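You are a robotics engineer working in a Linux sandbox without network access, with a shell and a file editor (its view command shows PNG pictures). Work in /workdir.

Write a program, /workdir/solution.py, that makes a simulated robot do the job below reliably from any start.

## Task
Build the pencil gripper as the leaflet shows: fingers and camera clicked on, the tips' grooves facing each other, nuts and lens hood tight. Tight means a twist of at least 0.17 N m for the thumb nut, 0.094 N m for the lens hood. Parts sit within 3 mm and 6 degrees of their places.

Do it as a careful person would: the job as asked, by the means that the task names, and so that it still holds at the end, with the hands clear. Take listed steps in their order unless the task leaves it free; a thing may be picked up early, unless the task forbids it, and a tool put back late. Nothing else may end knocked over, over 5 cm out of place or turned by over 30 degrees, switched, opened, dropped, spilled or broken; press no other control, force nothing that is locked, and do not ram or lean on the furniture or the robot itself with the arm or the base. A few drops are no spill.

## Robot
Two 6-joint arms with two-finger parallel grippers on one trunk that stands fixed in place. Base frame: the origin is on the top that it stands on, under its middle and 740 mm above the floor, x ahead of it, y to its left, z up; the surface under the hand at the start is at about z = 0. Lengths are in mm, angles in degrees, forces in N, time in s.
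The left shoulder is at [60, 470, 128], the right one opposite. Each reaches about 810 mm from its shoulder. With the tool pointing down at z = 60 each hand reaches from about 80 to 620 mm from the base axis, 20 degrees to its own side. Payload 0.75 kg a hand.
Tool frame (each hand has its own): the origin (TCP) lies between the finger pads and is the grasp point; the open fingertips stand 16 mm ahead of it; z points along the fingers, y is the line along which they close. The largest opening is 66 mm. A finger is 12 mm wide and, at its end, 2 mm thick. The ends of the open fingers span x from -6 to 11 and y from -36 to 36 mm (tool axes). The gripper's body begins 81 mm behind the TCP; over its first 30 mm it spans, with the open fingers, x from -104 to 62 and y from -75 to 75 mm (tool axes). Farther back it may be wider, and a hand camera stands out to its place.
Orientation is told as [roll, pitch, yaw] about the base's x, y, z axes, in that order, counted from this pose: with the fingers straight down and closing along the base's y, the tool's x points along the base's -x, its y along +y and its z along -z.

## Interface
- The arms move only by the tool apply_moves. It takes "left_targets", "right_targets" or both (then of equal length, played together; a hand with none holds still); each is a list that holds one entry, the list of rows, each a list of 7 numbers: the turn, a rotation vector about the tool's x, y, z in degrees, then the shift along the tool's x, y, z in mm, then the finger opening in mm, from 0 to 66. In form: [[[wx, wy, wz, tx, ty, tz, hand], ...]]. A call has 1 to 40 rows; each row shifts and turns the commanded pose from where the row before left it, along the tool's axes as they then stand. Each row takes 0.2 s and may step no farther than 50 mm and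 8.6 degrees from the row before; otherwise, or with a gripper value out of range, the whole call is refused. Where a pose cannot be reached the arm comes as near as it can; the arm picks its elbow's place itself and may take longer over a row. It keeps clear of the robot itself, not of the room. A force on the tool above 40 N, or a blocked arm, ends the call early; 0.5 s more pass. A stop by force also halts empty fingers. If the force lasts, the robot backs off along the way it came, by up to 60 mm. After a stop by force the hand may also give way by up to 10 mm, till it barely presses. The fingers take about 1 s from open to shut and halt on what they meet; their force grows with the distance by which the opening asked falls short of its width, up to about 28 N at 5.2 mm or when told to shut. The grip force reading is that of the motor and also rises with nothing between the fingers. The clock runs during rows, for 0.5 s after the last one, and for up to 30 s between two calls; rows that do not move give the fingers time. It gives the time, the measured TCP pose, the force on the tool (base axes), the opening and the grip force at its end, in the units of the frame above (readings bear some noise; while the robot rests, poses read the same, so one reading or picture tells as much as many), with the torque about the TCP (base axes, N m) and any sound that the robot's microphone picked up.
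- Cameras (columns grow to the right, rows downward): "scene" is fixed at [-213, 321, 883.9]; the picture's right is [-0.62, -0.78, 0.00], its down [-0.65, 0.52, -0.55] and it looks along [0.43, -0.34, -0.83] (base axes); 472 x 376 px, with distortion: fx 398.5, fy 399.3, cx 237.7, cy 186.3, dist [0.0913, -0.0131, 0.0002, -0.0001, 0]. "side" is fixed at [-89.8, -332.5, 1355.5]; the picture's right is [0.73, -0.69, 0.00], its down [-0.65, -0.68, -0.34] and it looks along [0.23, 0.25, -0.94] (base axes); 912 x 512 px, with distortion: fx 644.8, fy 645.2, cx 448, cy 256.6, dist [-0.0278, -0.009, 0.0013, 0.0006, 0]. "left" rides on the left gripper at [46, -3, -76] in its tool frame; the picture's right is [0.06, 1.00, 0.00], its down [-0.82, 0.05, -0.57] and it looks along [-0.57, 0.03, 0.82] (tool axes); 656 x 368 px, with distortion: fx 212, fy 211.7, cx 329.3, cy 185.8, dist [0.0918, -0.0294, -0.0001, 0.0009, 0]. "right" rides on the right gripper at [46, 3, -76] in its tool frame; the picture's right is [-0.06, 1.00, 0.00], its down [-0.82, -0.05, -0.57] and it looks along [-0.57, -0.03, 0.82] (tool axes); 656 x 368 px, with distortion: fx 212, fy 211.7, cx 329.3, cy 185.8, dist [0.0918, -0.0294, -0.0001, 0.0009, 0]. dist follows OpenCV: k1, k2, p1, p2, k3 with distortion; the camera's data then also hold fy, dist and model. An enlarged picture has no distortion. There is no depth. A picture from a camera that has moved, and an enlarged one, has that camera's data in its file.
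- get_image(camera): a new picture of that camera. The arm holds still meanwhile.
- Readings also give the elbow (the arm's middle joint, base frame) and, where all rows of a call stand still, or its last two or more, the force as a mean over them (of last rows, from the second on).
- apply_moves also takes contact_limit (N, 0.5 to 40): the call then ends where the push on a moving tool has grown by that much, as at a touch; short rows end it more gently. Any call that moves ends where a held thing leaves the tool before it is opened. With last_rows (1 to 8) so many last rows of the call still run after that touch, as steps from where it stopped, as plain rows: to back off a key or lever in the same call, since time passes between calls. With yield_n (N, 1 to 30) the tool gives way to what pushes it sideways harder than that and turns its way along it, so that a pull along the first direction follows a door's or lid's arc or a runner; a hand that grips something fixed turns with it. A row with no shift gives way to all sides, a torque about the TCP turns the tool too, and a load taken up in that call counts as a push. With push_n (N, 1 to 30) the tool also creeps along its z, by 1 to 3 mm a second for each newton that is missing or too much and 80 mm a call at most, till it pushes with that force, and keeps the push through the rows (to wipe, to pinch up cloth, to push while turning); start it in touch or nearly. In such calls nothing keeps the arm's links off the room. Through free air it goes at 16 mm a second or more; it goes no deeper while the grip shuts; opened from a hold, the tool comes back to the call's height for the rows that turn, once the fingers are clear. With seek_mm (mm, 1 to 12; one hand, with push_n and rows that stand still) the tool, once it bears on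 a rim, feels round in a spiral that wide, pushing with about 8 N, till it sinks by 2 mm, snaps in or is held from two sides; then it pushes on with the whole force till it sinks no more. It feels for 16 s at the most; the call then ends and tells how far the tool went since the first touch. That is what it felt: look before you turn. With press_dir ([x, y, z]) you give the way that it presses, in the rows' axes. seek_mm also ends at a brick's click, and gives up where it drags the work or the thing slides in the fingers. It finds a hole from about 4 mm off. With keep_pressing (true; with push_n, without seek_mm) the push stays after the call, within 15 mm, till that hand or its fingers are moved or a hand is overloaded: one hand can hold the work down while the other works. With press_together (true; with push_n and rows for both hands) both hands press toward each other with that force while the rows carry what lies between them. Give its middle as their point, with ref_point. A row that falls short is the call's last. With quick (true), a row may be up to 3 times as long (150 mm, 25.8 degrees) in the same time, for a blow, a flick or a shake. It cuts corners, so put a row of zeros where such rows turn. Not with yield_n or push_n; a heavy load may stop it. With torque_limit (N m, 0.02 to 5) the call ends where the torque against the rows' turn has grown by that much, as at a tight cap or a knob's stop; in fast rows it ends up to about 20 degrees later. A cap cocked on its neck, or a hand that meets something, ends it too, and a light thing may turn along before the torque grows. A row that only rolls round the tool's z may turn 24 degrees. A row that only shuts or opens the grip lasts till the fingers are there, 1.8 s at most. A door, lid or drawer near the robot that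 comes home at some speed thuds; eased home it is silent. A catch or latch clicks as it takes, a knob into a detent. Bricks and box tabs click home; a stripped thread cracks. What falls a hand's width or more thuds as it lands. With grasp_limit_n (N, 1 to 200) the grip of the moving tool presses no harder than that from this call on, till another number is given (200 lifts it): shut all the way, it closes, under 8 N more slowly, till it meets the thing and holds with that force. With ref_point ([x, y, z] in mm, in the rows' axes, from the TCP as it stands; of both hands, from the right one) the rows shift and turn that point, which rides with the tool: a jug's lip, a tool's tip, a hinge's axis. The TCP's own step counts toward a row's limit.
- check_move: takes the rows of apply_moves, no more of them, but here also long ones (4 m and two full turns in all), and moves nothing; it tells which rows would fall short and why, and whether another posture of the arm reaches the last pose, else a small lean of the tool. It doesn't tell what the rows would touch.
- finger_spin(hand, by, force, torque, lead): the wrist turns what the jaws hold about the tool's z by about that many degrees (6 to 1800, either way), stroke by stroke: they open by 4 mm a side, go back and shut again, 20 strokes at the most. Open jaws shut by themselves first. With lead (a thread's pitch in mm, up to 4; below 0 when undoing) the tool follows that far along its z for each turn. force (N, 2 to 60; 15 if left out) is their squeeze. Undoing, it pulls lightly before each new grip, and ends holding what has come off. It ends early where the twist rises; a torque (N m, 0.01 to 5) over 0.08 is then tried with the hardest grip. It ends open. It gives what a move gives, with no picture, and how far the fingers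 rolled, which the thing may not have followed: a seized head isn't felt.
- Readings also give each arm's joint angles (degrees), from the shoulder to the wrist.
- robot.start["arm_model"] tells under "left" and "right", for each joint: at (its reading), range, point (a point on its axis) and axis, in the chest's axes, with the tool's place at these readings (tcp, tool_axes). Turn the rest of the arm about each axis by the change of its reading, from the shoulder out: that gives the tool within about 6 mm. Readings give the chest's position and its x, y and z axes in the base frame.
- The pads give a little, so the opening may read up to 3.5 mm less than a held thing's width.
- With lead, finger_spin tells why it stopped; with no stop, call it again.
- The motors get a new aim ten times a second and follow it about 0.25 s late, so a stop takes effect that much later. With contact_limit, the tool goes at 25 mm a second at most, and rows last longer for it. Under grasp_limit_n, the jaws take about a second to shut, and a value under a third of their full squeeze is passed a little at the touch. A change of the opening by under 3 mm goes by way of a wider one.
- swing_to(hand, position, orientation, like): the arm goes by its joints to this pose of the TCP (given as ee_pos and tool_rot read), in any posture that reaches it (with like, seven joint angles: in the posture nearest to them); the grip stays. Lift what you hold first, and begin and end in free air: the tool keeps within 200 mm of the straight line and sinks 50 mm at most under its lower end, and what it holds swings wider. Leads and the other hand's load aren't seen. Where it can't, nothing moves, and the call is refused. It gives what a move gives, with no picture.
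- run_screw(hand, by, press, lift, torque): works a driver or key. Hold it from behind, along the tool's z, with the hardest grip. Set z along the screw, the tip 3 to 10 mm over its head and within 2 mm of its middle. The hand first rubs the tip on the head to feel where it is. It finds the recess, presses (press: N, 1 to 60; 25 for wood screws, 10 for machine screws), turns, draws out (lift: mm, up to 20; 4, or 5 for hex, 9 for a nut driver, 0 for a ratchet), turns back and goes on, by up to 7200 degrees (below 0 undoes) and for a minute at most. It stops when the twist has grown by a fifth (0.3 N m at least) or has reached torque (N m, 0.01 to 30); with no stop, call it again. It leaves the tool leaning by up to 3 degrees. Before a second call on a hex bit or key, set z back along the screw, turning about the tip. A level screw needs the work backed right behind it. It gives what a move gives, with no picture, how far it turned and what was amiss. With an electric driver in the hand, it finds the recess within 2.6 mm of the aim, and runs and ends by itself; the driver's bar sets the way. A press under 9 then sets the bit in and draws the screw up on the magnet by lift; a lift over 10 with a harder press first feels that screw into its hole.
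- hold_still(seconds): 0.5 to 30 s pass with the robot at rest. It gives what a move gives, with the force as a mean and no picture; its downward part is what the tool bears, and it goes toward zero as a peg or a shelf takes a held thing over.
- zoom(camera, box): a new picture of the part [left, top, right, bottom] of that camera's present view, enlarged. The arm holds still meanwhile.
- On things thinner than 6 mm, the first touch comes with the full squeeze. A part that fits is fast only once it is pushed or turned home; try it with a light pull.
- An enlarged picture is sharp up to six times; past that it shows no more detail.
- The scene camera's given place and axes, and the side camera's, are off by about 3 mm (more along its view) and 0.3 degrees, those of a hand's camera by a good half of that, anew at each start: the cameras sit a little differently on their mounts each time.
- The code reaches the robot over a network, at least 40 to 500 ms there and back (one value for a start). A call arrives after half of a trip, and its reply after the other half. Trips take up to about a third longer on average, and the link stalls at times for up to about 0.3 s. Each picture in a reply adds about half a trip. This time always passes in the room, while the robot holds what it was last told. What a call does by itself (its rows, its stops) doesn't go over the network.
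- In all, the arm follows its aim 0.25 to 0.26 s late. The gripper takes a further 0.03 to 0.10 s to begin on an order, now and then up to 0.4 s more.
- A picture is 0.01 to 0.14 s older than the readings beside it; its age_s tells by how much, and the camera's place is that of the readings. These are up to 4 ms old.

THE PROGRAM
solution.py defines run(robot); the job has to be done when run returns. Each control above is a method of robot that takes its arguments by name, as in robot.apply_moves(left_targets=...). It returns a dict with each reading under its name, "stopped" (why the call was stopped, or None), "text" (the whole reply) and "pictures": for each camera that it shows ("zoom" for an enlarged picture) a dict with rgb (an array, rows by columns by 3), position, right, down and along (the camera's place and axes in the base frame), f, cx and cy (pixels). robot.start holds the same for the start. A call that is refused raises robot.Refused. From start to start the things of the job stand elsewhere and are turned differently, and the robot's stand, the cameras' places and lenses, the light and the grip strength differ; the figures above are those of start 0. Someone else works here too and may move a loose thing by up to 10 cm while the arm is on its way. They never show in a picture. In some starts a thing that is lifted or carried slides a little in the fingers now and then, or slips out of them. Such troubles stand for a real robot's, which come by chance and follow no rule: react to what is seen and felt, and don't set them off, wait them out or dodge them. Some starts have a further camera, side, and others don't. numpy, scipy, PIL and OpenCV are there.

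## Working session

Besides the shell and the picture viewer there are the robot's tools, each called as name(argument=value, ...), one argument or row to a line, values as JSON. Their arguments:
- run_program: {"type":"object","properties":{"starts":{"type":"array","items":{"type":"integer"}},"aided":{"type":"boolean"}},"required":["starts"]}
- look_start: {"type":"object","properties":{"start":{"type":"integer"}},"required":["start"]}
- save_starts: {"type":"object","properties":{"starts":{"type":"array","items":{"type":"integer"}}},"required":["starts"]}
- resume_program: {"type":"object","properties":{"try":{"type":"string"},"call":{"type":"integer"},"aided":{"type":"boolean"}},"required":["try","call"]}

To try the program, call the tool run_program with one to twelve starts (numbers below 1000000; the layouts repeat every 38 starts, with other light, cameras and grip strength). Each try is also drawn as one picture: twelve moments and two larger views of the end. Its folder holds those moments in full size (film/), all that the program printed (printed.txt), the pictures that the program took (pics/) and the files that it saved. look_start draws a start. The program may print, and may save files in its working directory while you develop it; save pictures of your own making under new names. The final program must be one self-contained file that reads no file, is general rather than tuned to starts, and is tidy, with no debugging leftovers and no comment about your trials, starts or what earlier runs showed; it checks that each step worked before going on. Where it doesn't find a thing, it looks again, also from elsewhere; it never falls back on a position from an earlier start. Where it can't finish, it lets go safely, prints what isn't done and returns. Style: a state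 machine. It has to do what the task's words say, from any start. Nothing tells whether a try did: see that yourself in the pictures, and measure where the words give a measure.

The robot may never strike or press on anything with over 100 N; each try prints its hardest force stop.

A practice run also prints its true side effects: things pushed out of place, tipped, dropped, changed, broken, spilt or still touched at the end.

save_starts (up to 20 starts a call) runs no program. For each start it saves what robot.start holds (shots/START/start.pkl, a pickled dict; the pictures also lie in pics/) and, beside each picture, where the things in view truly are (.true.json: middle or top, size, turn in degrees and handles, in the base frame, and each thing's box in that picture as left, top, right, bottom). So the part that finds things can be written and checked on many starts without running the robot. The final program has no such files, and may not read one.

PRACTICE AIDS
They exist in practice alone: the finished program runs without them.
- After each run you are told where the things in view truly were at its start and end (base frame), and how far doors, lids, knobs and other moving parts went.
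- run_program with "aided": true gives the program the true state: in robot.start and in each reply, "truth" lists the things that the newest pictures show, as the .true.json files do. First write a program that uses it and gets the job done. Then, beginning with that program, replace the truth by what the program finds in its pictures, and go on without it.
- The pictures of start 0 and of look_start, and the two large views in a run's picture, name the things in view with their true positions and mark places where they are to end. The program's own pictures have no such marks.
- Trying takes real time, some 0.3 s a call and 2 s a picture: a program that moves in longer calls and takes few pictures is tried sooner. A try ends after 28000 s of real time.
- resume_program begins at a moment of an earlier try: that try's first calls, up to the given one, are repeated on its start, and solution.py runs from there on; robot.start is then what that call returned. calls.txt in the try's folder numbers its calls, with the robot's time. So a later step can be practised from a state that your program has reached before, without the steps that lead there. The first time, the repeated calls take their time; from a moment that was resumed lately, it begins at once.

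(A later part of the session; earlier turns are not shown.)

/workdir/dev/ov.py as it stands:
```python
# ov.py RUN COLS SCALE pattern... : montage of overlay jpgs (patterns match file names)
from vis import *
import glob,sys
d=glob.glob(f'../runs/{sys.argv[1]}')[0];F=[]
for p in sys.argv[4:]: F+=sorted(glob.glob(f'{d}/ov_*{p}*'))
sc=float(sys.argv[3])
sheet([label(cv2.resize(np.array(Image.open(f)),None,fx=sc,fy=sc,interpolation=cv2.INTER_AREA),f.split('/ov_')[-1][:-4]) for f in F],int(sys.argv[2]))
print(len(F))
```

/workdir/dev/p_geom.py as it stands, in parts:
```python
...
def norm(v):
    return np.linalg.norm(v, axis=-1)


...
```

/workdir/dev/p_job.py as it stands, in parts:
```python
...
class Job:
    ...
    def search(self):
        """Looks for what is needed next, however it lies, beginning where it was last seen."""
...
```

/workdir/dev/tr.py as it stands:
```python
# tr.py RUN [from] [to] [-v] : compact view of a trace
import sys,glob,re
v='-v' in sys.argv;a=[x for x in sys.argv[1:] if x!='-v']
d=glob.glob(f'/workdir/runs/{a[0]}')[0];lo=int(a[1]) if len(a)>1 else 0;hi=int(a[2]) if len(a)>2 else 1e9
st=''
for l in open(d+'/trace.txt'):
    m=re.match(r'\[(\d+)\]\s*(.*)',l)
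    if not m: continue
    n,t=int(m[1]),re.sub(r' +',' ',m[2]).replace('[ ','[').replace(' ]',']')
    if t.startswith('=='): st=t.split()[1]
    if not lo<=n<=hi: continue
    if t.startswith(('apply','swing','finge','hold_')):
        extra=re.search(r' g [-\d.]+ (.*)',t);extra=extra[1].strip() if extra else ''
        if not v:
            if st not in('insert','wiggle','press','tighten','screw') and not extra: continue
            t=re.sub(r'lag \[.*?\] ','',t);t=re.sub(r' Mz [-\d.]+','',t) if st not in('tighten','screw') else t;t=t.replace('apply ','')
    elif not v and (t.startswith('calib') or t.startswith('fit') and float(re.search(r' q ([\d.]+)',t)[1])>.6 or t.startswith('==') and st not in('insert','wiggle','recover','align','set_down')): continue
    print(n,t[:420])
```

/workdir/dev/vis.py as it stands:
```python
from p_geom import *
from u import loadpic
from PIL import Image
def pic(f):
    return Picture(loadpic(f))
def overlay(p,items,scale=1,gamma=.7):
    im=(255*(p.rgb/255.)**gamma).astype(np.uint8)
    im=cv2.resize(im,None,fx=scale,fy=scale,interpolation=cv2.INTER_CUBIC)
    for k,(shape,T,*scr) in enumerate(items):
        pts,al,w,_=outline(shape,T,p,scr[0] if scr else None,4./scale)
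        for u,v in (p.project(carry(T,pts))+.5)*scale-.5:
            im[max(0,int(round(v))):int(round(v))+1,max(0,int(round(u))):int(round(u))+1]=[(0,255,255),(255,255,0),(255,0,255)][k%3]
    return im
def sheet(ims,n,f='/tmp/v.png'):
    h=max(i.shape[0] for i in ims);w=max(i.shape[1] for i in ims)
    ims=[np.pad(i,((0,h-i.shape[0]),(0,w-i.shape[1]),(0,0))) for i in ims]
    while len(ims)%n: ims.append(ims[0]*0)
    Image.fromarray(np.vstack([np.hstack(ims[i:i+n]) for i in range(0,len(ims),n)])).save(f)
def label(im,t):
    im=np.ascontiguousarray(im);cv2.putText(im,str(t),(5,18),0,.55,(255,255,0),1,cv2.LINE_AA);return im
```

```bash
cd /workdir/runs; for s in 1 2 3 4 5 6 7 8 9 10 11 12; do echo "--- $s"; grep -h "part vs seat" 023_start$s/trace.txt | python -c "
import sys,re,numpy as np
last=None
for l in sys.stdin:
    m=re.match(r'\[(\d+)\].*in hand \[(.*)\]',l)
    if not m: continue
    v=np.array(m[2].split(),float)
    if (np.linalg.norm(v[:3])>2.5 or np.linalg.norm(v[3:])>3) and (last is None or abs(v-last).max()>.5): print(m[1],v)
    last=v
"; grep -h "LOOSE\|left the tool" 023_start$s/trace.txt | sed 's/  */ /g; s/lag \[[^]]*\]//; s/; the comm.*//' | cut -c1-170 | head -12; done
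```

```text
--- 1
415 [-0.57  1.16 -1.61  2.66  1.44  0.22]
--- 2
85 [-2.3   0.07  1.08 -0.27  1.77  0.15]
348 [-0.85 -0.01 -2.32  0.07  3.68 -0.09]
[287] apply l 14 [418.1 29.7 122.9]  F [-9.2 11.3 -4.2] h 103.5 Mz 0.0 w 0.0 g 19.9 stopped in row 8 (left hand): the held thing left the tool
[366] apply r 40 [ 358.1 -218.7 57. ]  F [1.1 0. 1. ] h 25.7 Mz -0.04 w 0.0 g 22.5 stopped in row 1 (right hand): the held thing left the tool
--- 3
[80] LOOSE fit driver board [ 0.23 0.15 0.42 -0.71 -5.88 -0. ]
[278] LOOSE fit toothed jaw [ 2.44 -0.32 0.99 -0.12 -0.03 0.08]
[330] apply l 12 [320.5 -42.3 127.5]  F [-0.3 1.1 1.8] h 108.9 Mz -0.02 w 1.3 g 0.0 stopped in row 12 (left hand): the held thing left the tool
--- 4
[134] LOOSE fit light ring [ 8.94 3.64 -6.2 2.99 -17.18 4.64]
[159] LOOSE fit light ring [ -7.03 -4.92 -18.89 1.63 -9.78 -1.37]
[167] LOOSE fit light ring [ 2.9 -0.55 2.51 -1.82 6.15 1.32]
[334] LOOSE fit toothed jaw [-5.1 -0.56 1.35 -0.21 -0.11 -0.04]
[381] LOOSE fit ball bearing [ 1.76 -8.2 -0.39 0.08 -0.49 10.01]
--- 5
[90] LOOSE fit motor [ 16.07 7.52 0.82 -0.48 -2.47 -30.44]
[107] apply l 29 [323.4 146. 135. ]  F [ 6.5 -8.9 0.6] h 105.2 Mz -0.02 w 0.0 g 24.5 stopped in row 21 (left hand): the held thing left the tool
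[217] LOOSE fit motor [-14.73 7.59 0.47 -0.64 0.1 0.53]
--- 6
257 [-2.07 -1.33 -0.93 -0.01 -0.31 -0.12]
[139] LOOSE fit motor [ 2.93 -0.29 0.86 -1.39 -6.45 0.55]
[213] LOOSE fit jaw guide [-6.26 -1.63 -2.44 -4.49 13. 1.69]
[215] LOOSE fit jaw guide [ 1.87 1.37 3.07 4.7 3.08 -1.22]
[416] LOOSE fit ball bearing [-2.77 1.03 2.91 0.92 -4.79 -1.12]
--- 7
[174] LOOSE fit motor shell [-16.49 -0.12 0.07 -0.55 -0.1 -0.03]
--- 8
312 [ 0.28 -0.04 -0.77 -0.02  4.26 -0.03]
[113] LOOSE fit motor [-1.36 0.15 -1.84 0.16 1.26 -0.15]
[332] apply l 18 [320.6 -1.9 128.7]  F [-6.2 10.5 -2.8] h 109.6 Mz -0.04 w 8.8 g 0.0 stopped in row 18 (left hand): the held thing left the tool
--- 9
[203] LOOSE fit jaw guide [16.06 25. 0.54 0.07 -0.1 -9.2 ]
[222] LOOSE fit jaw guide [-1.86 -1.02 3.26 0. 20.78 1.5 ]
[224] LOOSE fit jaw guide [-0.15 0.97 -2.23 0.68 -2.82 -1.24]
--- 10
--- 11
--- 12
```

```bash
cd /workdir/dev; python tr.py 023_start2 280 300 -v | sed 's/lag \[[^]]*\]//' | cut -c1-200 | head -24; echo; python tr.py 023_start2 358 368 -v | sed 's/lag \[[^]]*\]//'| cut -c1-200 | head -16; echo;  python tr.py 023_start5 86 108 -v | sed 's/lag \[[^]]*\]//'| cut -c1-200; python tr.py 023_start7 168 176 -v | sed 's/lag \[[^]]*\]//'| cut -c1-200
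```

```text
280 == grasp 5 cpu 89
280 plan left pinion [433. 35. -0.] tilt 0 cost 1.6 lean 8 w 26.8 open 40.8 32.8 yaw -46 
281 apply l 4 [433.1 33.1 59.]  F [9.2 -10.1 0.7] Mz 0.01 w 40.9 g 0.1 
282 apply l 8 [434.6 35.6 20.9]  F [0.7 -1.7 3.2] Mz 0.01 w 40.9 g 0.0 
283 apply l 3 [434. 34.8 18.6]  F [-3. 3.6 2.] Mz -0.01 w 40.9 g 0.0 
284 apply l 1 [434. 34.9 19.3]  F [-0.6 0.9 0.8] Mz 0.0 w 40.9 g 0.2 
285 apply l 3 [433.5 34.5 19.4]  F [-1.3 1.2 0.1] Mz 0.04 w 25.7 g 32.3 
286 apply l 5 [432.6 35.3 34.2]  F [0.3 0.2 -5.5] h 14.8 Mz 0.0 w 25.7 g 31.6 
286 == carry 5 cpu 89
287 apply l 14 [418.1 29.7 122.9]  F [-9.2 11.3 -4.2] h 103.5 Mz 0.0 w 0.0 g 19.9 stopped in row 8 (left hand): the held thing left the tool; the commanded pose is now the measured one
287 == recover 5 cpu 90 a move was stopped
287 == back_off 5 cpu 90
288 apply l 1 [420.4 30.1 124.5]  F [2.3 -3.3 -0.4] h 105.1 Mz -0.05 w 0.0 g 19.8 
289 apply l 3 [420.6 30.1 124.6]  F [5.1 -6.4 1.1] h 105.2 Mz -0.03 w 0.0 g 20.5 
290 apply l 1 [422.1 29.8 127.9]  F [-6.1 6.3 -4.9] Mz 0.0 w 0.0 g 20.8 
291 apply l 3 [422.4 29.7 128.5]  F [-3.1 3.1 -2.6] Mz -0.04 w 32.0 g 0.1 
292 apply l 9 [423.8 28.9 180.1]  F [-11.9 13.2 -6.2] Mz -0.02 w 32.0 g 0.0 
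292 == choose 5 cpu 90
292 == search 5 cpu 90
293 swing l 0 [423.5 28.6 179.8]  F [2.7 -2.5 0.4] Mz 0.02 w 32.0 g 0.0 
294 apply l 12 [375.5 123.3 290.5]  F [8.5 -9.3 5.2] Mz 0.0 w 66.0 g 0.0 
297 things [('cover', 325, 306, 0.84), ('base', 317, 2, 0.61), ('hood', 487, -109, 0.92), ('bearing', 218, 41, 0.71), ('jaw', 346, -217, 0.81), ('camera', 242, -185, 0.78), ('nut', 364, -152, 0.83), (
297 == choose 5 cpu 92
297 == approach 5 cpu 92

358 fit right toothed jaw q 0.80 n 228 f 503 moved [-0.16 0.07 -0.24 -0.04 -0.07 0.01] score 0.80[0.8 0.9 0.99 1.]
358 fit right thumb nut q 0.93 n 162 f 503 moved [-0.25 0.68 -1.92 -0.22 -0.31 0.45] score 0.93[0.93 0.93 0.89 0.94]
358 fit right camera post q 0.77 n 283 f 503 moved [0.56 0.05 0.18 0.29 -0.12 0.17] score 0.77[0.77 0.85 0.96 0.98]
359 == grasp 7 cpu 102
359 plan right toothed jaw [346. -217. 0.] tilt 0 cost 1.4 lean 8 w 9 open 23 17 yaw -179 
360 apply r 5 [357.9 -218.8 72.4]  F [0.7 0.8 3.6] Mz 0.04 w 23.4 g 0.0 
361 apply r 8 [358.9 -219.6 34.9]  F [1.2 0.6 3.2] Mz -0.03 w 23.4 g 0.0 
362 apply r 3 [357.4 -219.4 31.]  F [-3.1 -2.7 1.1] Mz 0.06 w 23.4 g 0.1 
363 apply r 1 [357.2 -219.3 31.1]  F [-1. -0.3 -1.9] Mz 0.02 w 23.4 g 0.1 
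364 apply r 3 [358.1 -219.8 31.3]  F [-0.7 -0.7 -0.6] Mz -0.01 w 8.2 g 31.6 
365 apply r 5 [357.7 -219. 54.9]  F [0.2 0.3 -5.4] h 23.5 Mz 0.06 w 0.0 g 22.5 
365 == carry 7 cpu 102
366 apply r 40 [358.1 -218.7 57.]  F [1.1 0. 1.] h 25.7 Mz -0.04 w 0.0 g 22.5 stopped in row 1 (right hand): the held thing left the tool; the commanded pose is now the measured one
366 == recover 7 cpu 102 a move was stopped
366 == back_off 7 cpu 102
367 apply r 1 [358.6 -218.3 57.2]  F [3.4 3.8 -2.8] h 25.9 Mz 0.0 w 0.0 g 23.2 

86 apply l 9 [319. 70.8 97.7]  F [0.1 0. -4.5] Mz -0.02 w 43.7 g 0.1 
86 == verify 0 cpu 65
87 apply l 3 [319.3 70.5 98.3]  F [1.2 -2.1 -3.2] Mz 0.03 w 65.8 g 0.0 
88 fit left base q 0.71 n 811 f 830 moved [-0.02 0.16 0.07 0.16 0.05 0.01] 
88 fit left driver board q 0.80 n 229 f 830 moved [0.39 0.43 -0.11 -0.15 -0.29 0.04] 
88 MOUNTED driver board [0.26 0.4 0.16 -0.16 -0.16 0.03] base [317.98 102.86 0.] -89.50
88 calib left [-0.09 -0.17 -0.29 -1.19 1.86 1.95] [0.38 0.53 -1.11 0.33 0.1 0.01] [0.62 -0.79 3.74 -0.01 0.11 -0.03] [-0.01 -0.1 0.09 0.05 -0.01 -0.01]
88 == choose 1 cpu 65
88 == approach 1 cpu 66
88 plan left motor [190. 346. -0.] tilt 0 cost 2.1 lean 16 w 29.8 open 43.8 37.8 yaw -59 
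89 apply l 24 [193.8 339.2 78.2]  F [5.2 -4. -0.2] Mz -0.01 w 65.8 g 0.1 
90 LOOSE fit motor [16.07 7.52 0.82 -0.48 -2.47 -30.44]
90 fit left motor q 0.40 n 197 f 539 moved [16.07 7.52 0.82 -0.48 -2.47 -30.44] score 0.39[0.4 0.97 0.68 1.]
90 == recover 1 cpu 66 the motor is not where it was
90 == back_off 1 cpu 66
91 apply l 1 [193.5 339. 78.3]  F [0.3 -1.2 -2.1] Mz -0.02 w 65.8 g 0.1 
92 apply l 3 [193.6 338.8 78.4]  F [1. -1.3 -2.4] Mz -0.03 w 65.8 g 0.1 
93 apply l 9 [194.2 338. 123.9]  F [-5. 2.7 -2.6] Mz -0.03 w 65.8 g 0.0 
93 == choose 1 cpu 66
93 == search 1 cpu 66
94 apply l 14 [239.3 315.9 297.5]  F [0.4 -0.6 -4.2] Mz 0.03 w 65.8 g 0.1 
97 things [('base', 318, 102, 0.76), ('shell', 300, 283, 0.8), ('cover', 295, 423, 0.72), ('ring', 211, 229, 0.48), ('tip', 365, -11, 0.79), ('post', 481, -26, 0.84), ('pinion', 391, -98, 0.8), ('fing
97 == choose 1 cpu 69
97 == approach 1 cpu 69
97 plan left motor [213. 399. 0.] tilt 0 cost 2.1 lean 16 w 29.8 open 43.8 37.8 yaw -57 
98 apply l 17 [216.2 393.6 74.9]  F [0.1 -0.9 3.4] Mz 0.05 w 65.8 g 0.0 
99 fit left motor q 0.82 n 119 f 531 moved [0.12 -2.45 -4.97 -0.54 0.58 0.6] score 0.82[0.82 0.96 0.88 1.]
100 == grasp 1 cpu 69
100 plan left motor [214. 399. -0.] tilt 0 cost 1.6 lean 16 w 29.8 open 43.8 37.8 yaw -57 
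101 apply l 5 [217.8 393.2 72.6]  F [6. -2.8 -0.5] Mz 0.03 w 43.7 g 0.1 
102 apply l 8 [217.1 392.7 32.9]  F [0.3 0.9 3.6] Mz 0.03 w 43.7 g 0.1 
103 apply l 3 [217.5 393.4 29.7]  F [-2.7 0.9 2.7] Mz -0.01 w 43.7 g 0.2 
104 apply l 1 [217.6 393.4 29.8]  F [-0.5 0.8 -3.7] Mz -0.01 w 43.7 g 0.0 
105 apply l 3 [217.9 393.2 30.]  F [-0.4 0.4 -0.9] Mz -0.03 w 29.4 g 32.9 
106 apply l 5 [218.7 392. 54.5]  F [0.8 -0.8 -6.5] h 24.4 Mz -0.01 w 29.4 g 32.7 
106 == carry 1 cpu 70
107 apply l 29 [323.4 146. 135.]  F [6.5 -8.9 0.6] h 105.2 Mz -0.02 w 0.0 g 24.5 stopped in row 21 (left hand): the held thing left the tool; the commanded pose is now the measured one
107 == recover 1 cpu 70 a move was stopped
107 == back_off 1 cpu 70
108 apply l 1 [323.2 146.7 141.5]  F [3.4 -5.1 -2.1] h 111.5 Mz 0.03 w 0.0 g 24.0 
168 apply l 3 [119.8 205.8 26.]  F [1.4 -4.4 -2.7] Mz 0.0 w 65.8 g 0.1 
169 apply l 1 [119.9 205.7 26.1]  F [1. -4.3 -3.9] Mz -0.01 w 65.8 g 0.1 
170 apply l 3 [119.7 205.6 26.4]  F [1.5 -3.8 -0.7] Mz 0.0 w 55.1 g 31.9 
171 apply l 5 [119.2 206.6 51.3]  F [-0.3 0. -6.4] h 24.9 Mz -0.01 w 55.1 g 31.6 
171 == carry 3 cpu 68
172 apply l 40 [279.7 21.4 137.]  F [-5.3 11. -4.4] h 110.7 Mz 0.01 w 55.1 g 32.1 
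173 apply l 17 [320.2 5.2 130.2]  F [7. -13.2 1.8] h 103.8 Mz -0.03 w 55.1 g 31.4 
174 LOOSE fit motor shell [-16.49 -0.12 0.07 -0.55 -0.1 -0.03]
174 fit left motor shell q 0.81 n 352 f 212 moved [-16.49 -0.12 0.07 -0.55 -0.1 -0.03] 
174 fit left base q 0.69 n 112 f 212 moved [-0.05 -0.01 0.12 -0. -0.03 0.05] 
174 fit left light ring q 0.81 n 225 f 212 moved [-0.23 0.09 0.37 -0.23 0. 0.22] 
174 == rethink 3 cpu 69
174 == carry 3 cpu 69
174 plan left motor shell [320. 18. 104.] tilt 1 cost 0.4 lean 1 w 56 open None 64 yaw 90 
175 apply l 40 [320.9 13.1 128.9]  F [8.2 -14.9 0.1] h 102.8 Mz -0.01 w 55.1 g 32.4 
176 apply l 2 [320.5 13.8 128.6]  F [8. -14.1 1.2] h 102.4 Mz 0.0 w 55.1 g 31.1 
```

```bash
cd /workdir/dev; python tr.py 023_start1 470 500 -v | sed 's/lag \[[^]]*\]//' | grep -v apply | cut -c1-200 | head -24; python ov.py 023_start1 3 1 '047?_*nut' '048?_*nut' '049?_*nut'
```

```text
471 fit left base q 0.89 n 117 f 750 moved [-0.41 0.12 -0.89 0. -0.04 -0.05] 
471 fit left thumb nut q 0.81 n 225 f 750 moved [-0.15 -0.18 -1.06 -0.46 -0.41 -0.72] 
471 MOUNTED thumb nut [0.02 -0.13 -0.36 -0.28 -0.27 -0.58] base [322.61 102.41 -0.] -89.63
471 calib left [0.57 -0.11 0.12 -2.97 -0.12 0.97] [0.5 -1.14 -0.08 0.29 -0.07 -0.05] [0.33 -1.15 -1.62 -0.05 0.06 -0.08] [0.17 0.04 -0.12 -0. 0.02 -0.01]
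471 == choose 11 cpu 98
471 == approach 11 cpu 99
471 plan right thumb nut [121. -144. -0.] tilt 0 cost 3.5 lean 0 w 23.7 open 37.7 37.7 yaw 85 RELAY [165. 0. 0.]
474 fit right thumb nut q 0.84 n 226 f 660 moved [0.14 0.32 -0.8 -0.38 0.13 0.22] score 0.41[0.84 0.37 1. 1.]
474 == recover 11 cpu 99 the thumb nut is not where it was
474 == back_off 11 cpu 99
477 == choose 11 cpu 99
477 == search 11 cpu 99
481 things [('base', 322, 102, 0.82), ('hood', 472, 101, 0.95), ('post', 210, -32, 0.88), ('tip', 227, 99, 0.96), ('camera', 115, -19, 0.86), ('tip', 567, -56, 0.87), ('finger', 262, -169, 0.8), ('fin
481 == choose 11 cpu 100
481 == approach 11 cpu 101
481 plan right thumb nut [121. -144. -0.] tilt 0 cost 3.5 lean 0 w 23.7 open 37.7 37.7 yaw 76 RELAY [165. 0. 0.]
483 fit right thumb nut q 0.82 n 224 f 660 moved [0.19 0.7 -0.46 -0.46 0.36 -4.28] score 0.34[0.82 0.32 1. 1.]
483 == recover 11 cpu 101 the thumb nut is not where it was
483 == back_off 11 cpu 101
486 == choose 11 cpu 101
486 == search 11 cpu 101
490 things [('base', 322, 102, 0.82), ('hood', 472, 101, 0.95), ('post', 210, -32, 0.88), ('tip', 227, 99, 0.96), ('camera', 115, -19, 0.86), ('tip', 567, -56, 0.87), ('finger', 262, -169, 0.8), ('fin
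490 == choose 11 cpu 102
490 == approach 11 cpu 102
4
```

View /tmp/v.png

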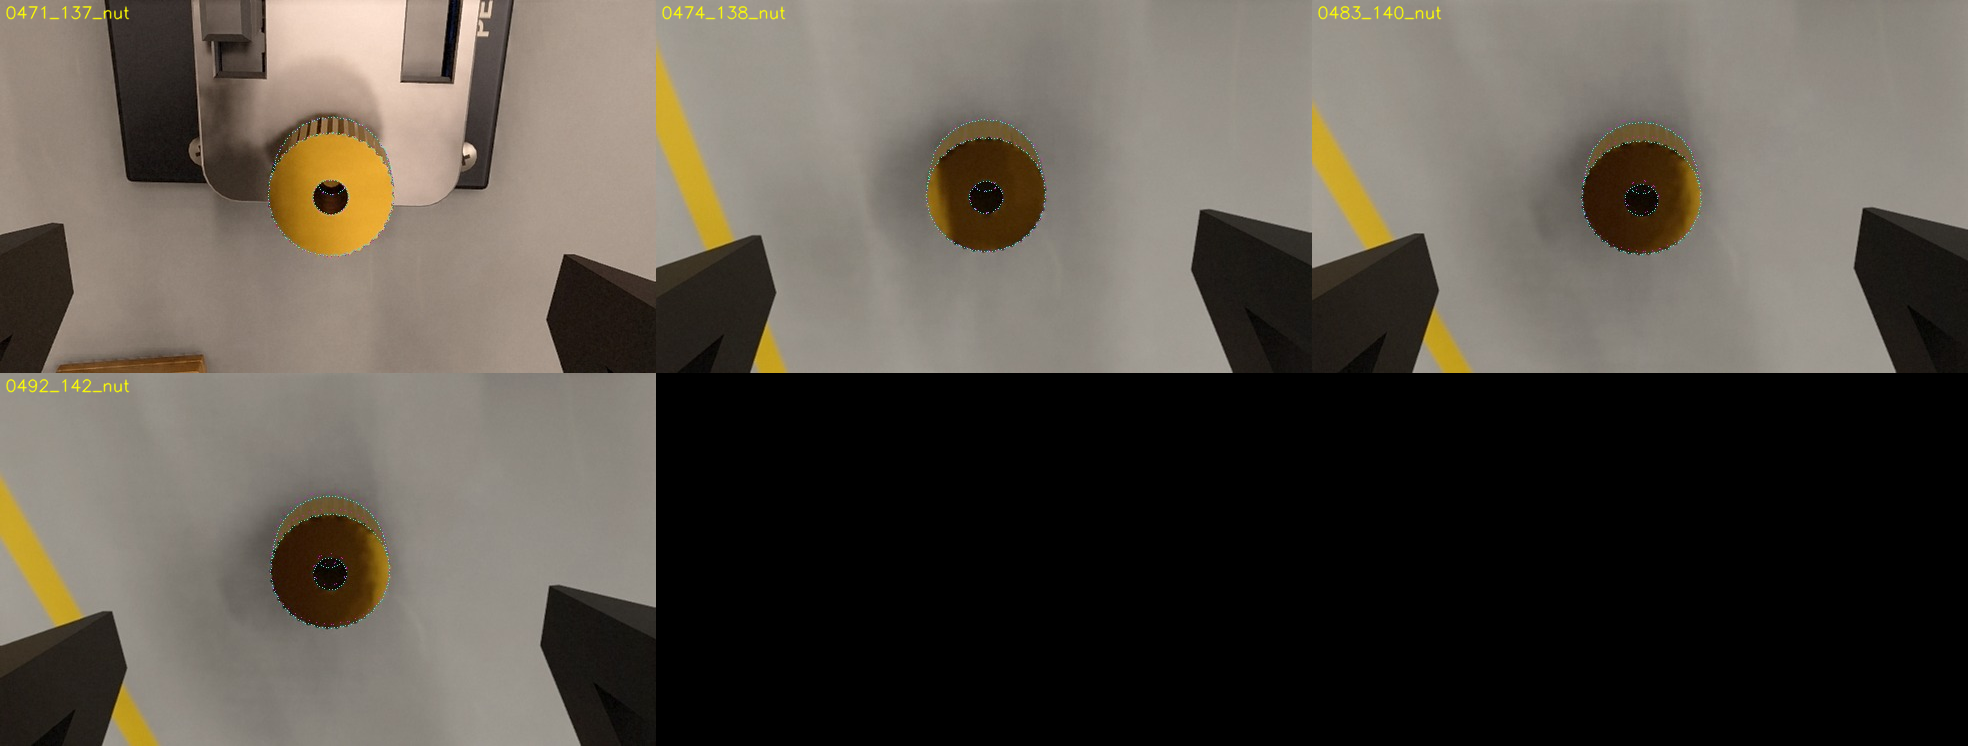

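```bash
cd /workdir/dev; cat > st.py <<'E'
# st.py RUNGLOB : statistics of fits by state and kind
import sys,glob,re,numpy as np,collections
D=collections.defaultdict(list)
for d in sorted(glob.glob(f'/workdir/runs/{sys.argv[1]}')):
    if d.endswith(tuple(sys.argv[2:])) and sys.argv[2:]: continue
    st='';cur=''
    for l in open(d+'/trace.txt'):
        l=re.sub(r' +',' ',l)
        m=re.search(r'== (\w+) (\d+)',l)
        if m: st=m[1];k=int(m[2]);continue
        m=re.search(r' plan \w+ ([a-z ]+) \[',l)
        if m: cur=m[1]
        m=re.search(r'fit (left|right) ([a-z ]+) q ([\d.]+) n (\d+) f (\d+) moved \[(.*?)\](?: score ([\d.]+)\[(.*?)\])?',l)
        if m and m[2]==cur: D[st,m[2]].append([float(m[3]),int(m[4])]+([float(x) for x in m[8].split()] [1:3] if m[8] else [0,0]))
for st in ('approach','lift','carry','align','verify'):
    print(st)
    for (s,k),v in D.items():
        if s==st:
            v=np.array(v);print('  %-15s N%3d'%(k,len(v)),' q',np.percentile(v[:,0],[0,10,50]).round(2),' n',np.percentile(v[:,1],[0,50]).round(),*((' tint',np.percentile(v[:,2],[0,10,50]).round(2),' bare',np.percentile(v[:,3],[0,10,50]).round(2)) if st=='approach' else ()))
E
python st.py '023_*' start2
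```

```text
approach
  driver board    N 11  q [0.78 0.79 0.88]  n [256. 304.]  tint [0.81 0.81 0.88]  bare [0.75 0.79 0.94]
  motor           N 14  q [0.21 0.38 0.72]  n [119. 207.]  tint [0.63 0.68 0.82]  bare [0.68 0.72 0.88]
  light ring      N 10  q [0.74 0.75 0.8 ]  n [361. 368.]  tint [0.78 0.81 0.84]  bare [0.93 0.93 0.98]
  motor shell     N 10  q [0.68 0.74 0.83]  n [356. 374.]  tint [0.65 0.67 0.86]  bare [0.8  0.84 0.87]
  jaw guide       N 12  q [0.13 0.54 0.86]  n [154. 350.]  tint [0.13 0.81 0.88]  bare [0.61 0.68 0.93]
  pinion          N  9  q [0.72 0.72 0.77]  n [499. 545.]  tint [0.42 0.56 0.73]  bare [0.89 0.93 0.96]
  toothed jaw     N 16  q [0.72 0.78 0.8 ]  n [222. 240.]  tint [0.69 0.82 0.94]  bare [0.79 0.92 0.99]
  slotted cover   N  7  q [0.7  0.72 0.74]  n [437. 465.]  tint [0.83 0.87 0.9 ]  bare [0.88 0.88 0.95]
  ball bearing    N  5  q [0.69 0.7  0.73]  n [388. 408.]  tint [0.82 0.82 0.85]  bare [0.75 0.75 0.87]
  thumb nut       N 29  q [0.29 0.8  0.82]  n [222. 224.]  tint [0.01 0.3  0.38]  bare [0.58 0.94 0.99]
  gripper finger  N 12  q [0.77 0.78 0.8 ]  n [173. 206.]  tint [0.65 0.79 0.92]  bare [0.71 0.78 0.98]
  grooved tip     N 13  q [0.75 0.76 0.83]  n [125. 200.]  tint [0.84 0.85 0.9 ]  bare [0.71 0.74 0.92]
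  camera post     N  6  q [0.77 0.78 0.79]  n [202. 212.]  tint [0.53 0.63 0.77]  bare [0.66 0.78 0.91]
  camera          N  5  q [0.68 0.69 0.7 ]  n [271. 273.]  tint [0.93 0.93 0.94]  bare [0.91 0.94 1.  ]
  lens hood       N  6  q [0.71 0.76 0.82]  n [321. 323.]  tint [0.76 0.82 0.94]  bare [0.77 0.8  0.84]
lift
carry
  driver board    N 11  q [0.72 0.76 0.79]  n [203. 258.]
  motor           N 12  q [0.71 0.71 0.73]  n [193. 202.]
  light ring      N 18  q [0.39 0.39 0.81]  n [289. 338.]
  motor shell     N 11  q [0.74 0.76 0.81]  n [336. 352.]
  jaw guide       N 14  q [0.49 0.55 0.8 ]  n [151. 353.]
  pinion          N 22  q [0.67 0.71 0.77]  n [242. 254.]
  toothed jaw     N 16  q [0.66 0.68 0.75]  n [158. 182.]
  slotted cover   N  5  q [0.79 0.79 0.81]  n [346. 356.]
  ball bearing    N  5  q [0.72 0.72 0.77]  n [177. 210.]
  thumb nut       N 12  q [0.6  0.7  0.82]  n [108. 116.]
  gripper finger  N 12  q [0.72 0.72 0.77]  n [119. 180.]
  grooved tip     N 12  q [0.61 0.62 0.74]  n [124. 146.]
  camera post     N  6  q [0.66 0.66 0.74]  n [170. 176.]
  camera          N  5  q [0.68 0.71 0.78]  n [215. 216.]
  lens hood       N  6  q [0.63 0.63 0.68]  n [118. 128.]
align
  driver board    N 25  q [0.61 0.63 0.7 ]  n [291. 309.]
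  motor           N 20  q [0.6  0.64 0.67]  n [219. 224.]
  light ring      N 16  q [0.78 0.81 0.82]  n [333. 353.]
  motor shell     N 18  q [0.72 0.73 0.8 ]  n [332. 354.]
  jaw guide       N 16  q [0.48 0.72 0.78]  n [327. 360.]
  pinion          N 36  q [0.67 0.68 0.72]  n [491. 516.]
  toothed jaw     N 27  q [0.67 0.7  0.75]  n [161. 178.]
  slotted cover   N  8  q [0.78 0.79 0.82]  n [346. 357.]
  ball bearing    N 10  q [0.69 0.69 0.7 ]  n [380. 467.]
  thumb nut       N 15  q [0.56 0.6  0.62]  n [198. 211.]
  gripper finger  N 18  q [0.73 0.74 0.8 ]  n [140. 190.]
  grooved tip     N 17  q [0.62 0.63 0.69]  n [186. 244.]
  camera post     N 11  q [0.7  0.71 0.73]  n [189. 190.]
  camera          N 10  q [0.59 0.63 0.64]  n [264. 267.]
  lens hood       N 10  q [0.47 0.51 0.57]  n [286. 290.]
verify
  driver board    N 11  q [0.73 0.75 0.8 ]  n [217. 229.]
  motor           N 10  q [0.68 0.7  0.72]  n [172. 186.]
  light ring      N 10  q [0.82 0.82 0.92]  n [290. 334.]
  motor shell     N 10  q [0.73 0.76 0.79]  n [319. 347.]
  jaw guide       N 10  q [0.44 0.76 0.85]  n [327. 350.]
  pinion          N  7  q [0.73 0.75 0.79]  n [480. 510.]
  toothed jaw     N 14  q [0.79 0.81 0.84]  n [212. 224.]
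  slotted cover   N  5  q [0.77 0.78 0.8 ]  n [311. 330.]
  ball bearing    N  5  q [0.64 0.64 0.71]  n [350. 364.]
  thumb nut       N 10  q [0.75 0.76 0.78]  n [225. 228.]
  gripper finger  N 10  q [0.7  0.74 0.8 ]  n [168. 205.]
  grooved tip     N 10  q [0.73 0.74 0.8 ]  n [183. 222.]
  camera post     N  5  q [0.78 0.78 0.79]  n [204. 212.]
  camera          N  5  q [0.74 0.74 0.78]  n [263. 271.]
  lens hood       N  4  q [0.8  0.8  0.82]  n [301. 302.]
```

```bash
cd /workdir/dev; python tr.py 023_start9 200 285 -v | sed 's/lag \[[^]]*\]//' | grep -v "apply\|calib" | cut -c1-200 | head -44; python ov.py 023_start9 3 1 '02[0-6]?_*guide' '0272*pinion' | head
```

```text
203 LOOSE fit jaw guide [16.06 25. 0.54 0.07 -0.1 -9.2]
203 fit left jaw guide q 0.13 n 330 f 370 moved [16.06 25. 0.54 0.07 -0.1 -9.2] score 0.02[0.13 0.13 0.61 0.58]
203 == recover 4 cpu 76 the jaw guide is not where it was
203 == back_off 4 cpu 76
206 == choose 4 cpu 76
206 == search 4 cpu 76
211 things [('base', 328, 0, 0.82), ('tip', 384, -109, 0.77), ('cover', 405, 320, 0.78), ('pinion', 419, 144, 0.85), ('jaw', 536, -23, 0.8), ('camera', 463, -41, 0.78), ('nut', 405, 34, 0.86), ('nut',
211 == choose 4 cpu 78
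211 == approach 4 cpu 81
211 plan left jaw guide [205. 381. 16.] tilt 0 cost 15.6 lean 40 w 56 open 66.0 66.0 yaw -28 RELAY [186. -18. 55.]
213 fit left jaw guide q 0.93 n 154 f 322 moved [0.3 0.46 -1.52 0.1 -0.03 0.04] score 0.93[0.93 0.9 0.84 1.]
214 == grasp 4 cpu 84
214 plan left jaw guide [205. 381. 16.] tilt 0 cost 15.1 lean 40 w 56 open 66.0 66.0 yaw -28 RELAY [186. -18. 55.]
220 == carry 4 cpu 84
222 LOOSE fit jaw guide [-1.86 -1.02 3.26 0. 20.78 1.5]
222 fit left jaw guide q 0.65 n 168 f 212 moved [-1.86 -1.02 3.26 0. 20.78 1.5] 
222 == rethink 4 cpu 84
222 == carry 4 cpu 87
222 plan left jaw guide [188. -21. 72.] tilt 70 cost 12.0 lean 61 w 56 open None 66.0 yaw -60 RELAY [186. -18. 55.]
224 LOOSE fit jaw guide [-0.15 0.97 -2.23 0.68 -2.82 -1.24]
224 fit left jaw guide q 0.89 n 151 f 212 moved [-0.15 0.97 -2.23 0.68 -2.82 -1.24] 
224 == set_down 4 cpu 88
229 == choose 4 cpu 88
229 == approach 4 cpu 90
229 plan right jaw guide [186. -19. 55.] tilt 90 cost 8.0 lean 40 w 56 open 66.0 64 yaw -60 
232 fit right jaw guide q 0.51 n 318 f 418 moved [1.32 -0.55 -1.58 -0.61 0.04 -0.1] score 0.51[0.51 0.81 0.94 1.]
233 == grasp 4 cpu 92
233 plan right jaw guide [186. -19. 56.] tilt 90 cost 7.5 lean 40 w 56 open 66.0 64 yaw -61 
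239 == carry 4 cpu 92
241 fit right jaw guide q 0.51 n 350 f 212 moved [0.65 0.09 -0.23 0.52 -0.2 -0.27] 
241 fit right base q 0.76 n 14 f 212 moved [-0.64 0.17 0.33 0. 0.08 0.1] 
241 fit right motor shell q 0.70 n 11 f 212 moved [-0.23 0.26 -0.67 -0.02 0.04 0.03] 
241 == align 4 cpu 93
245 fit right jaw guide q 0.48 n 445 f 335 moved [0.4 0.04 0.14 0.27 -0.01 -0.07] 
245 fit right base q 0.57 n 15 f 335 moved [-0.42 -0.16 -0.31 -0.12 0.03 0.11] 
245 fit right motor shell q 0.82 n 5 f 335 moved [0.01 -0.17 0.08 -0.15 -0.03 0.1] 
245 == insert 4 cpu 95
245 part vs seat [0.01 0.11 37.39 0.15 -0.37 -0.12] in hand [1.46 0.06 -0.55 0.52 -1.64 -0.23]
252 == press 4 cpu 95
252 part vs seat [-1.24 0.18 0.58 0.02 0.42 -0.38] in hand [1.46 0.06 -0.55 0.52 -1.64 -0.23]
253 == release 4 cpu 95
253 part vs seat [-1.33 0.06 0.56 -0.01 0.56 -0.3] in hand [1.46 0.06 -0.55 0.52 -1.64 -0.23]
256 == verify 4 cpu 95
258 fit right base q 0.79 n 153 f 440 moved [-0.82 -0.34 0.2 -0.1 0.03 0.11] 
9
```

View /tmp/v.png

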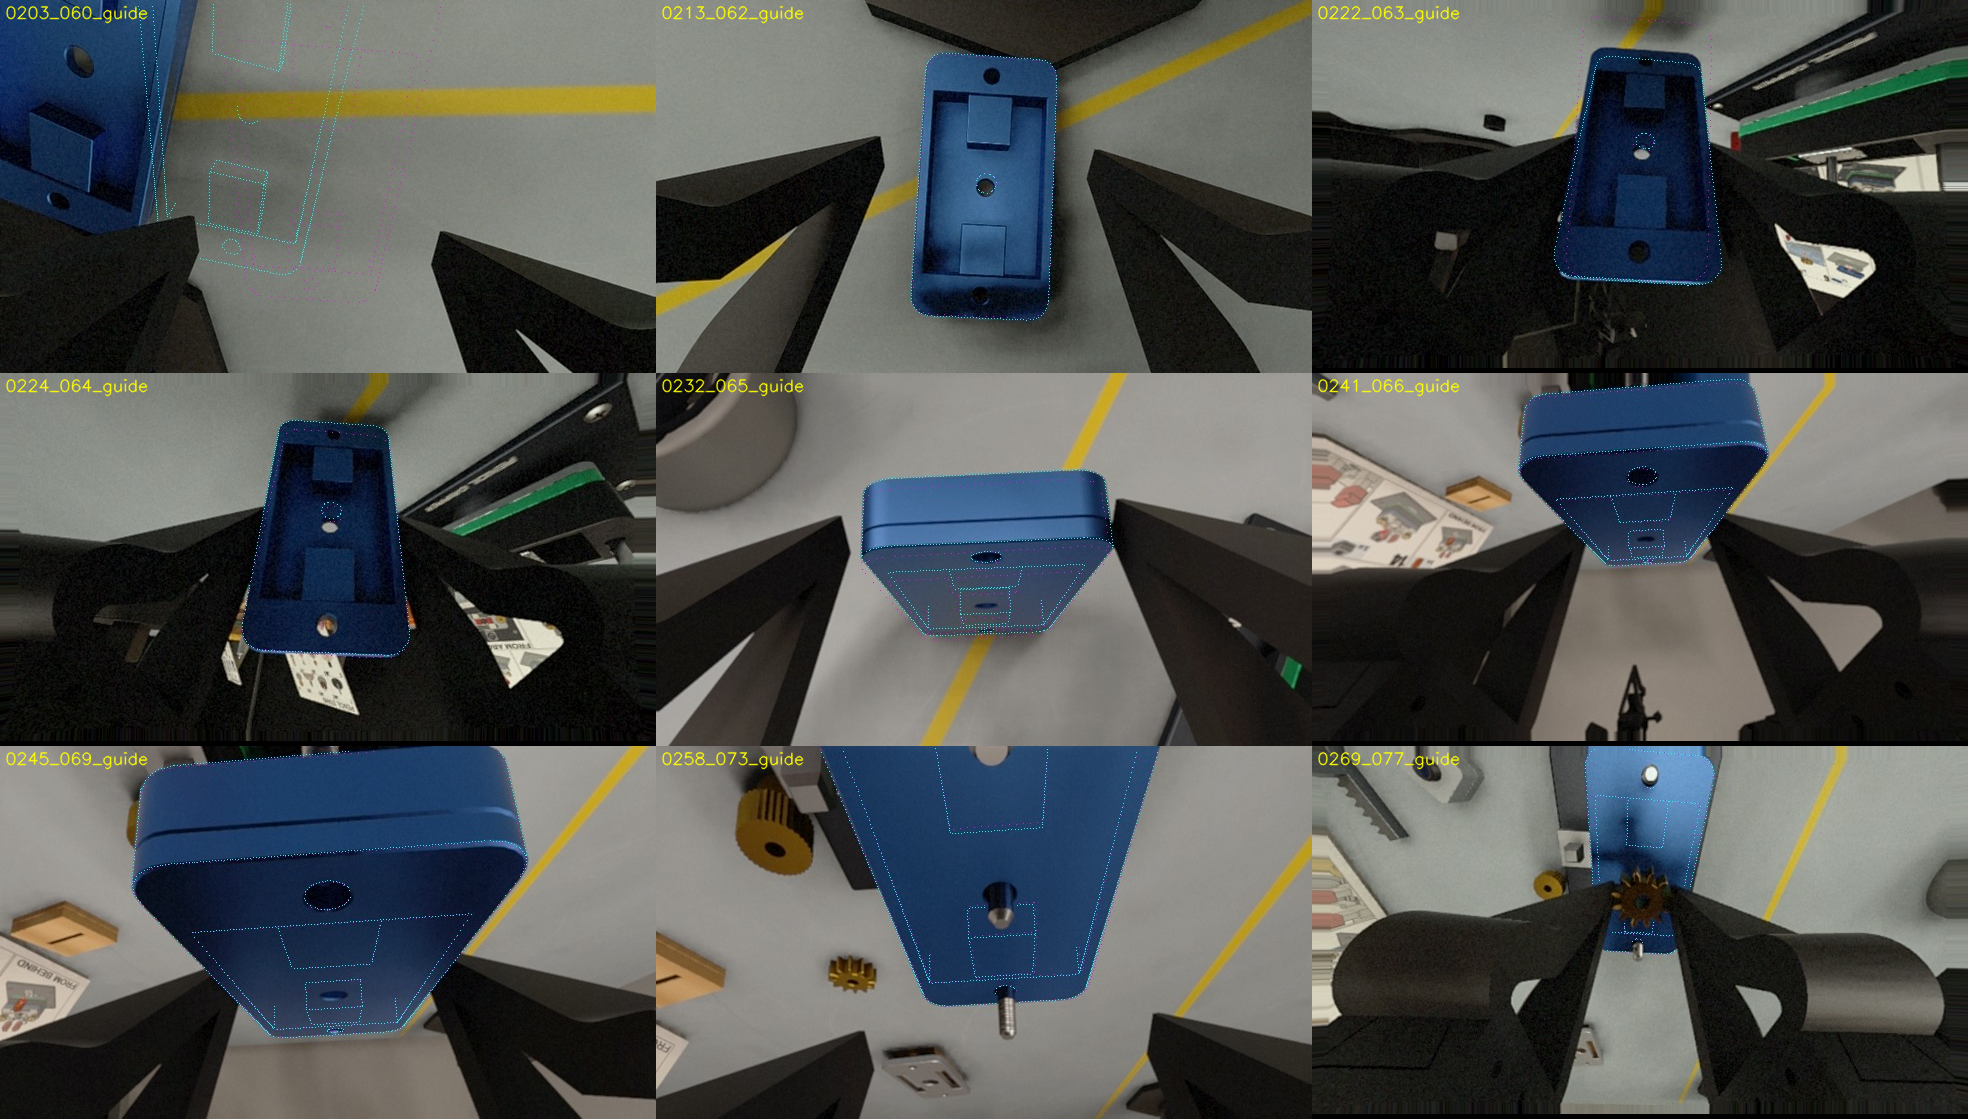

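```bash
cd /workdir/dev; cat build.py; python tr.py 023_start11 222 260 -v | sed 's/lag \[[^]]*\]//' | grep -v "apply\|calib" | cut -c1-330 | head -16; python tr.py 023_start12 215 260 -v | sed 's/lag \[[^]]*\]//' | grep -v "apply\|calib" | cut -c1-200 | head -12; ls ../runs/023_start1[12]/state* | tr '\n' ' '
```

```text
# build.py [extra dev files...]: concatenates the parts into ../solution.py
import sys,re,os
parts=[p for p in 'p_geom p_frames p_arm p_parts p_sight p_find p_plan p_job'.split() if os.path.exists(f'/workdir/dev/{p}.py')]
out=''
for p in parts+sys.argv[1:]:
    s=open(f'/workdir/dev/{p}.py').read();s=re.sub(r'^from [px]_\w+ import \*\n+','',s,flags=re.M)
    out+=s.rstrip('\n')+'\n\n\n'
open('/workdir/solution.py','w').write(out.rstrip('\n')+'\n')
compile(out,'solution.py','exec');print(out.count('\n'),'lines')
222 == verify 4 cpu 66
224 fit left base q 0.74 n 202 f 355 moved [-0. -0.02 -0.42 -0.01 0.07 -0.1] 
224 fit left jaw guide q 0.79 n 349 f 355 moved [-0.15 -0.06 -0.39 0.23 0.27 0.02] 
224 MOUNTED jaw guide [-0.1 -0.06 -0.28 0.21 0.25 0.02] base [317.95 -1.23 0.01] -90.74
224 == choose 5 cpu 66
224 == approach 5 cpu 66
224 plan right pinion [110. -40. 0.] tilt 0 cost 1.7 lean 0 w 26.8 open 40.8 32.8 yaw -12 
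227 fit right pinion q 0.72 n 555 f 636 moved [0.07 0.04 -0.94 0.65 1.02 -0.13] score 0.40[0.72 0.42 0.94 1.]
227 == recover 5 cpu 68 the pinion is not where it was
227 == back_off 5 cpu 68
230 == choose 5 cpu 68
230 == search 5 cpu 68
234 things [('base', 317, -1, 0.81), ('cover', 314, 234, 0.83), ('nut', 233, -27, 0.88), ('finger', 444, -54, 0.82), ('hood', 426, 15, 0.88), ('bearing', 417, 83, 0.67), ('jaw', 183, 11, 0.83), ('tip', 192, -73, 0.73), ('camera', 313, -301, 0.78), ('post', 430, -120, 0.76), ('finger', 370, -126, 0.72), ('nut', 398, -224, 0.61), 
234 == choose 5 cpu 69
234 == recover 5 cpu 70 no way was found to take the pinion to its seat
234 == choose 5 cpu 70
216 fit left jaw guide q 0.72 n 358 f 212 moved [-0.02 -0.12 -0.02 0.03 -0.1 -0.06] 
216 fit left base q 0.41 n 2 f 212 moved [0.01 -0.08 -0.04 -0.01 -0. 0.] 
216 fit left motor shell q 0.00 n 2 f 212 moved [0. -0. -0. -0. -0. 0.] 
216 == insert 4 cpu 62
216 part vs seat [0.04 0.13 37.5 0.36 -0.97 -0.08] in hand [1.56 -0.13 -0.82 -0.03 -0.22 -0.09]
220 == press 4 cpu 62
220 part vs seat [-0.18 -0.38 -0.22 -0.07 0.01 0.02] in hand [1.56 -0.13 -0.82 -0.03 -0.22 -0.09]
221 == release 4 cpu 62
221 part vs seat [0.86 -0.1 -0.43 0.11 -0.38 -0.01] in hand [1.56 -0.13 -0.82 -0.03 -0.22 -0.09]
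224 == verify 4 cpu 62
226 fit left base q 0.74 n 208 f 372 moved [-0.07 -0.06 0.13 -0.03 0. -0.09] 
226 fit left jaw guide q 0.85 n 327 f 372 moved [0.04 0.28 0.46 -0.1 0.12 -0.15] 
../runs/023_start11/state_101.pkl ../runs/023_start11/state_129.pkl ../runs/023_start11/state_164.pkl ../runs/023_start11/state_195.pkl ../runs/023_start11/state_224.pkl ../runs/023_start11/state_230.pkl ../runs/023_start11/state_234.pkl ../runs/023_start11/state_48.pkl ../runs/023_start11/state_57.pkl ../runs/023_start12/state_119.pkl ../runs/023_start12/state_158.pkl ../runs/023_start12/state_188.pkl ../runs/023_start12/state_226.pkl ../runs/023_start12/state_263.pkl ../runs/023_start12/state_48.pkl ../runs/023_start12/state_57.pkl ../runs/023_start12/state_95.pkl 
```

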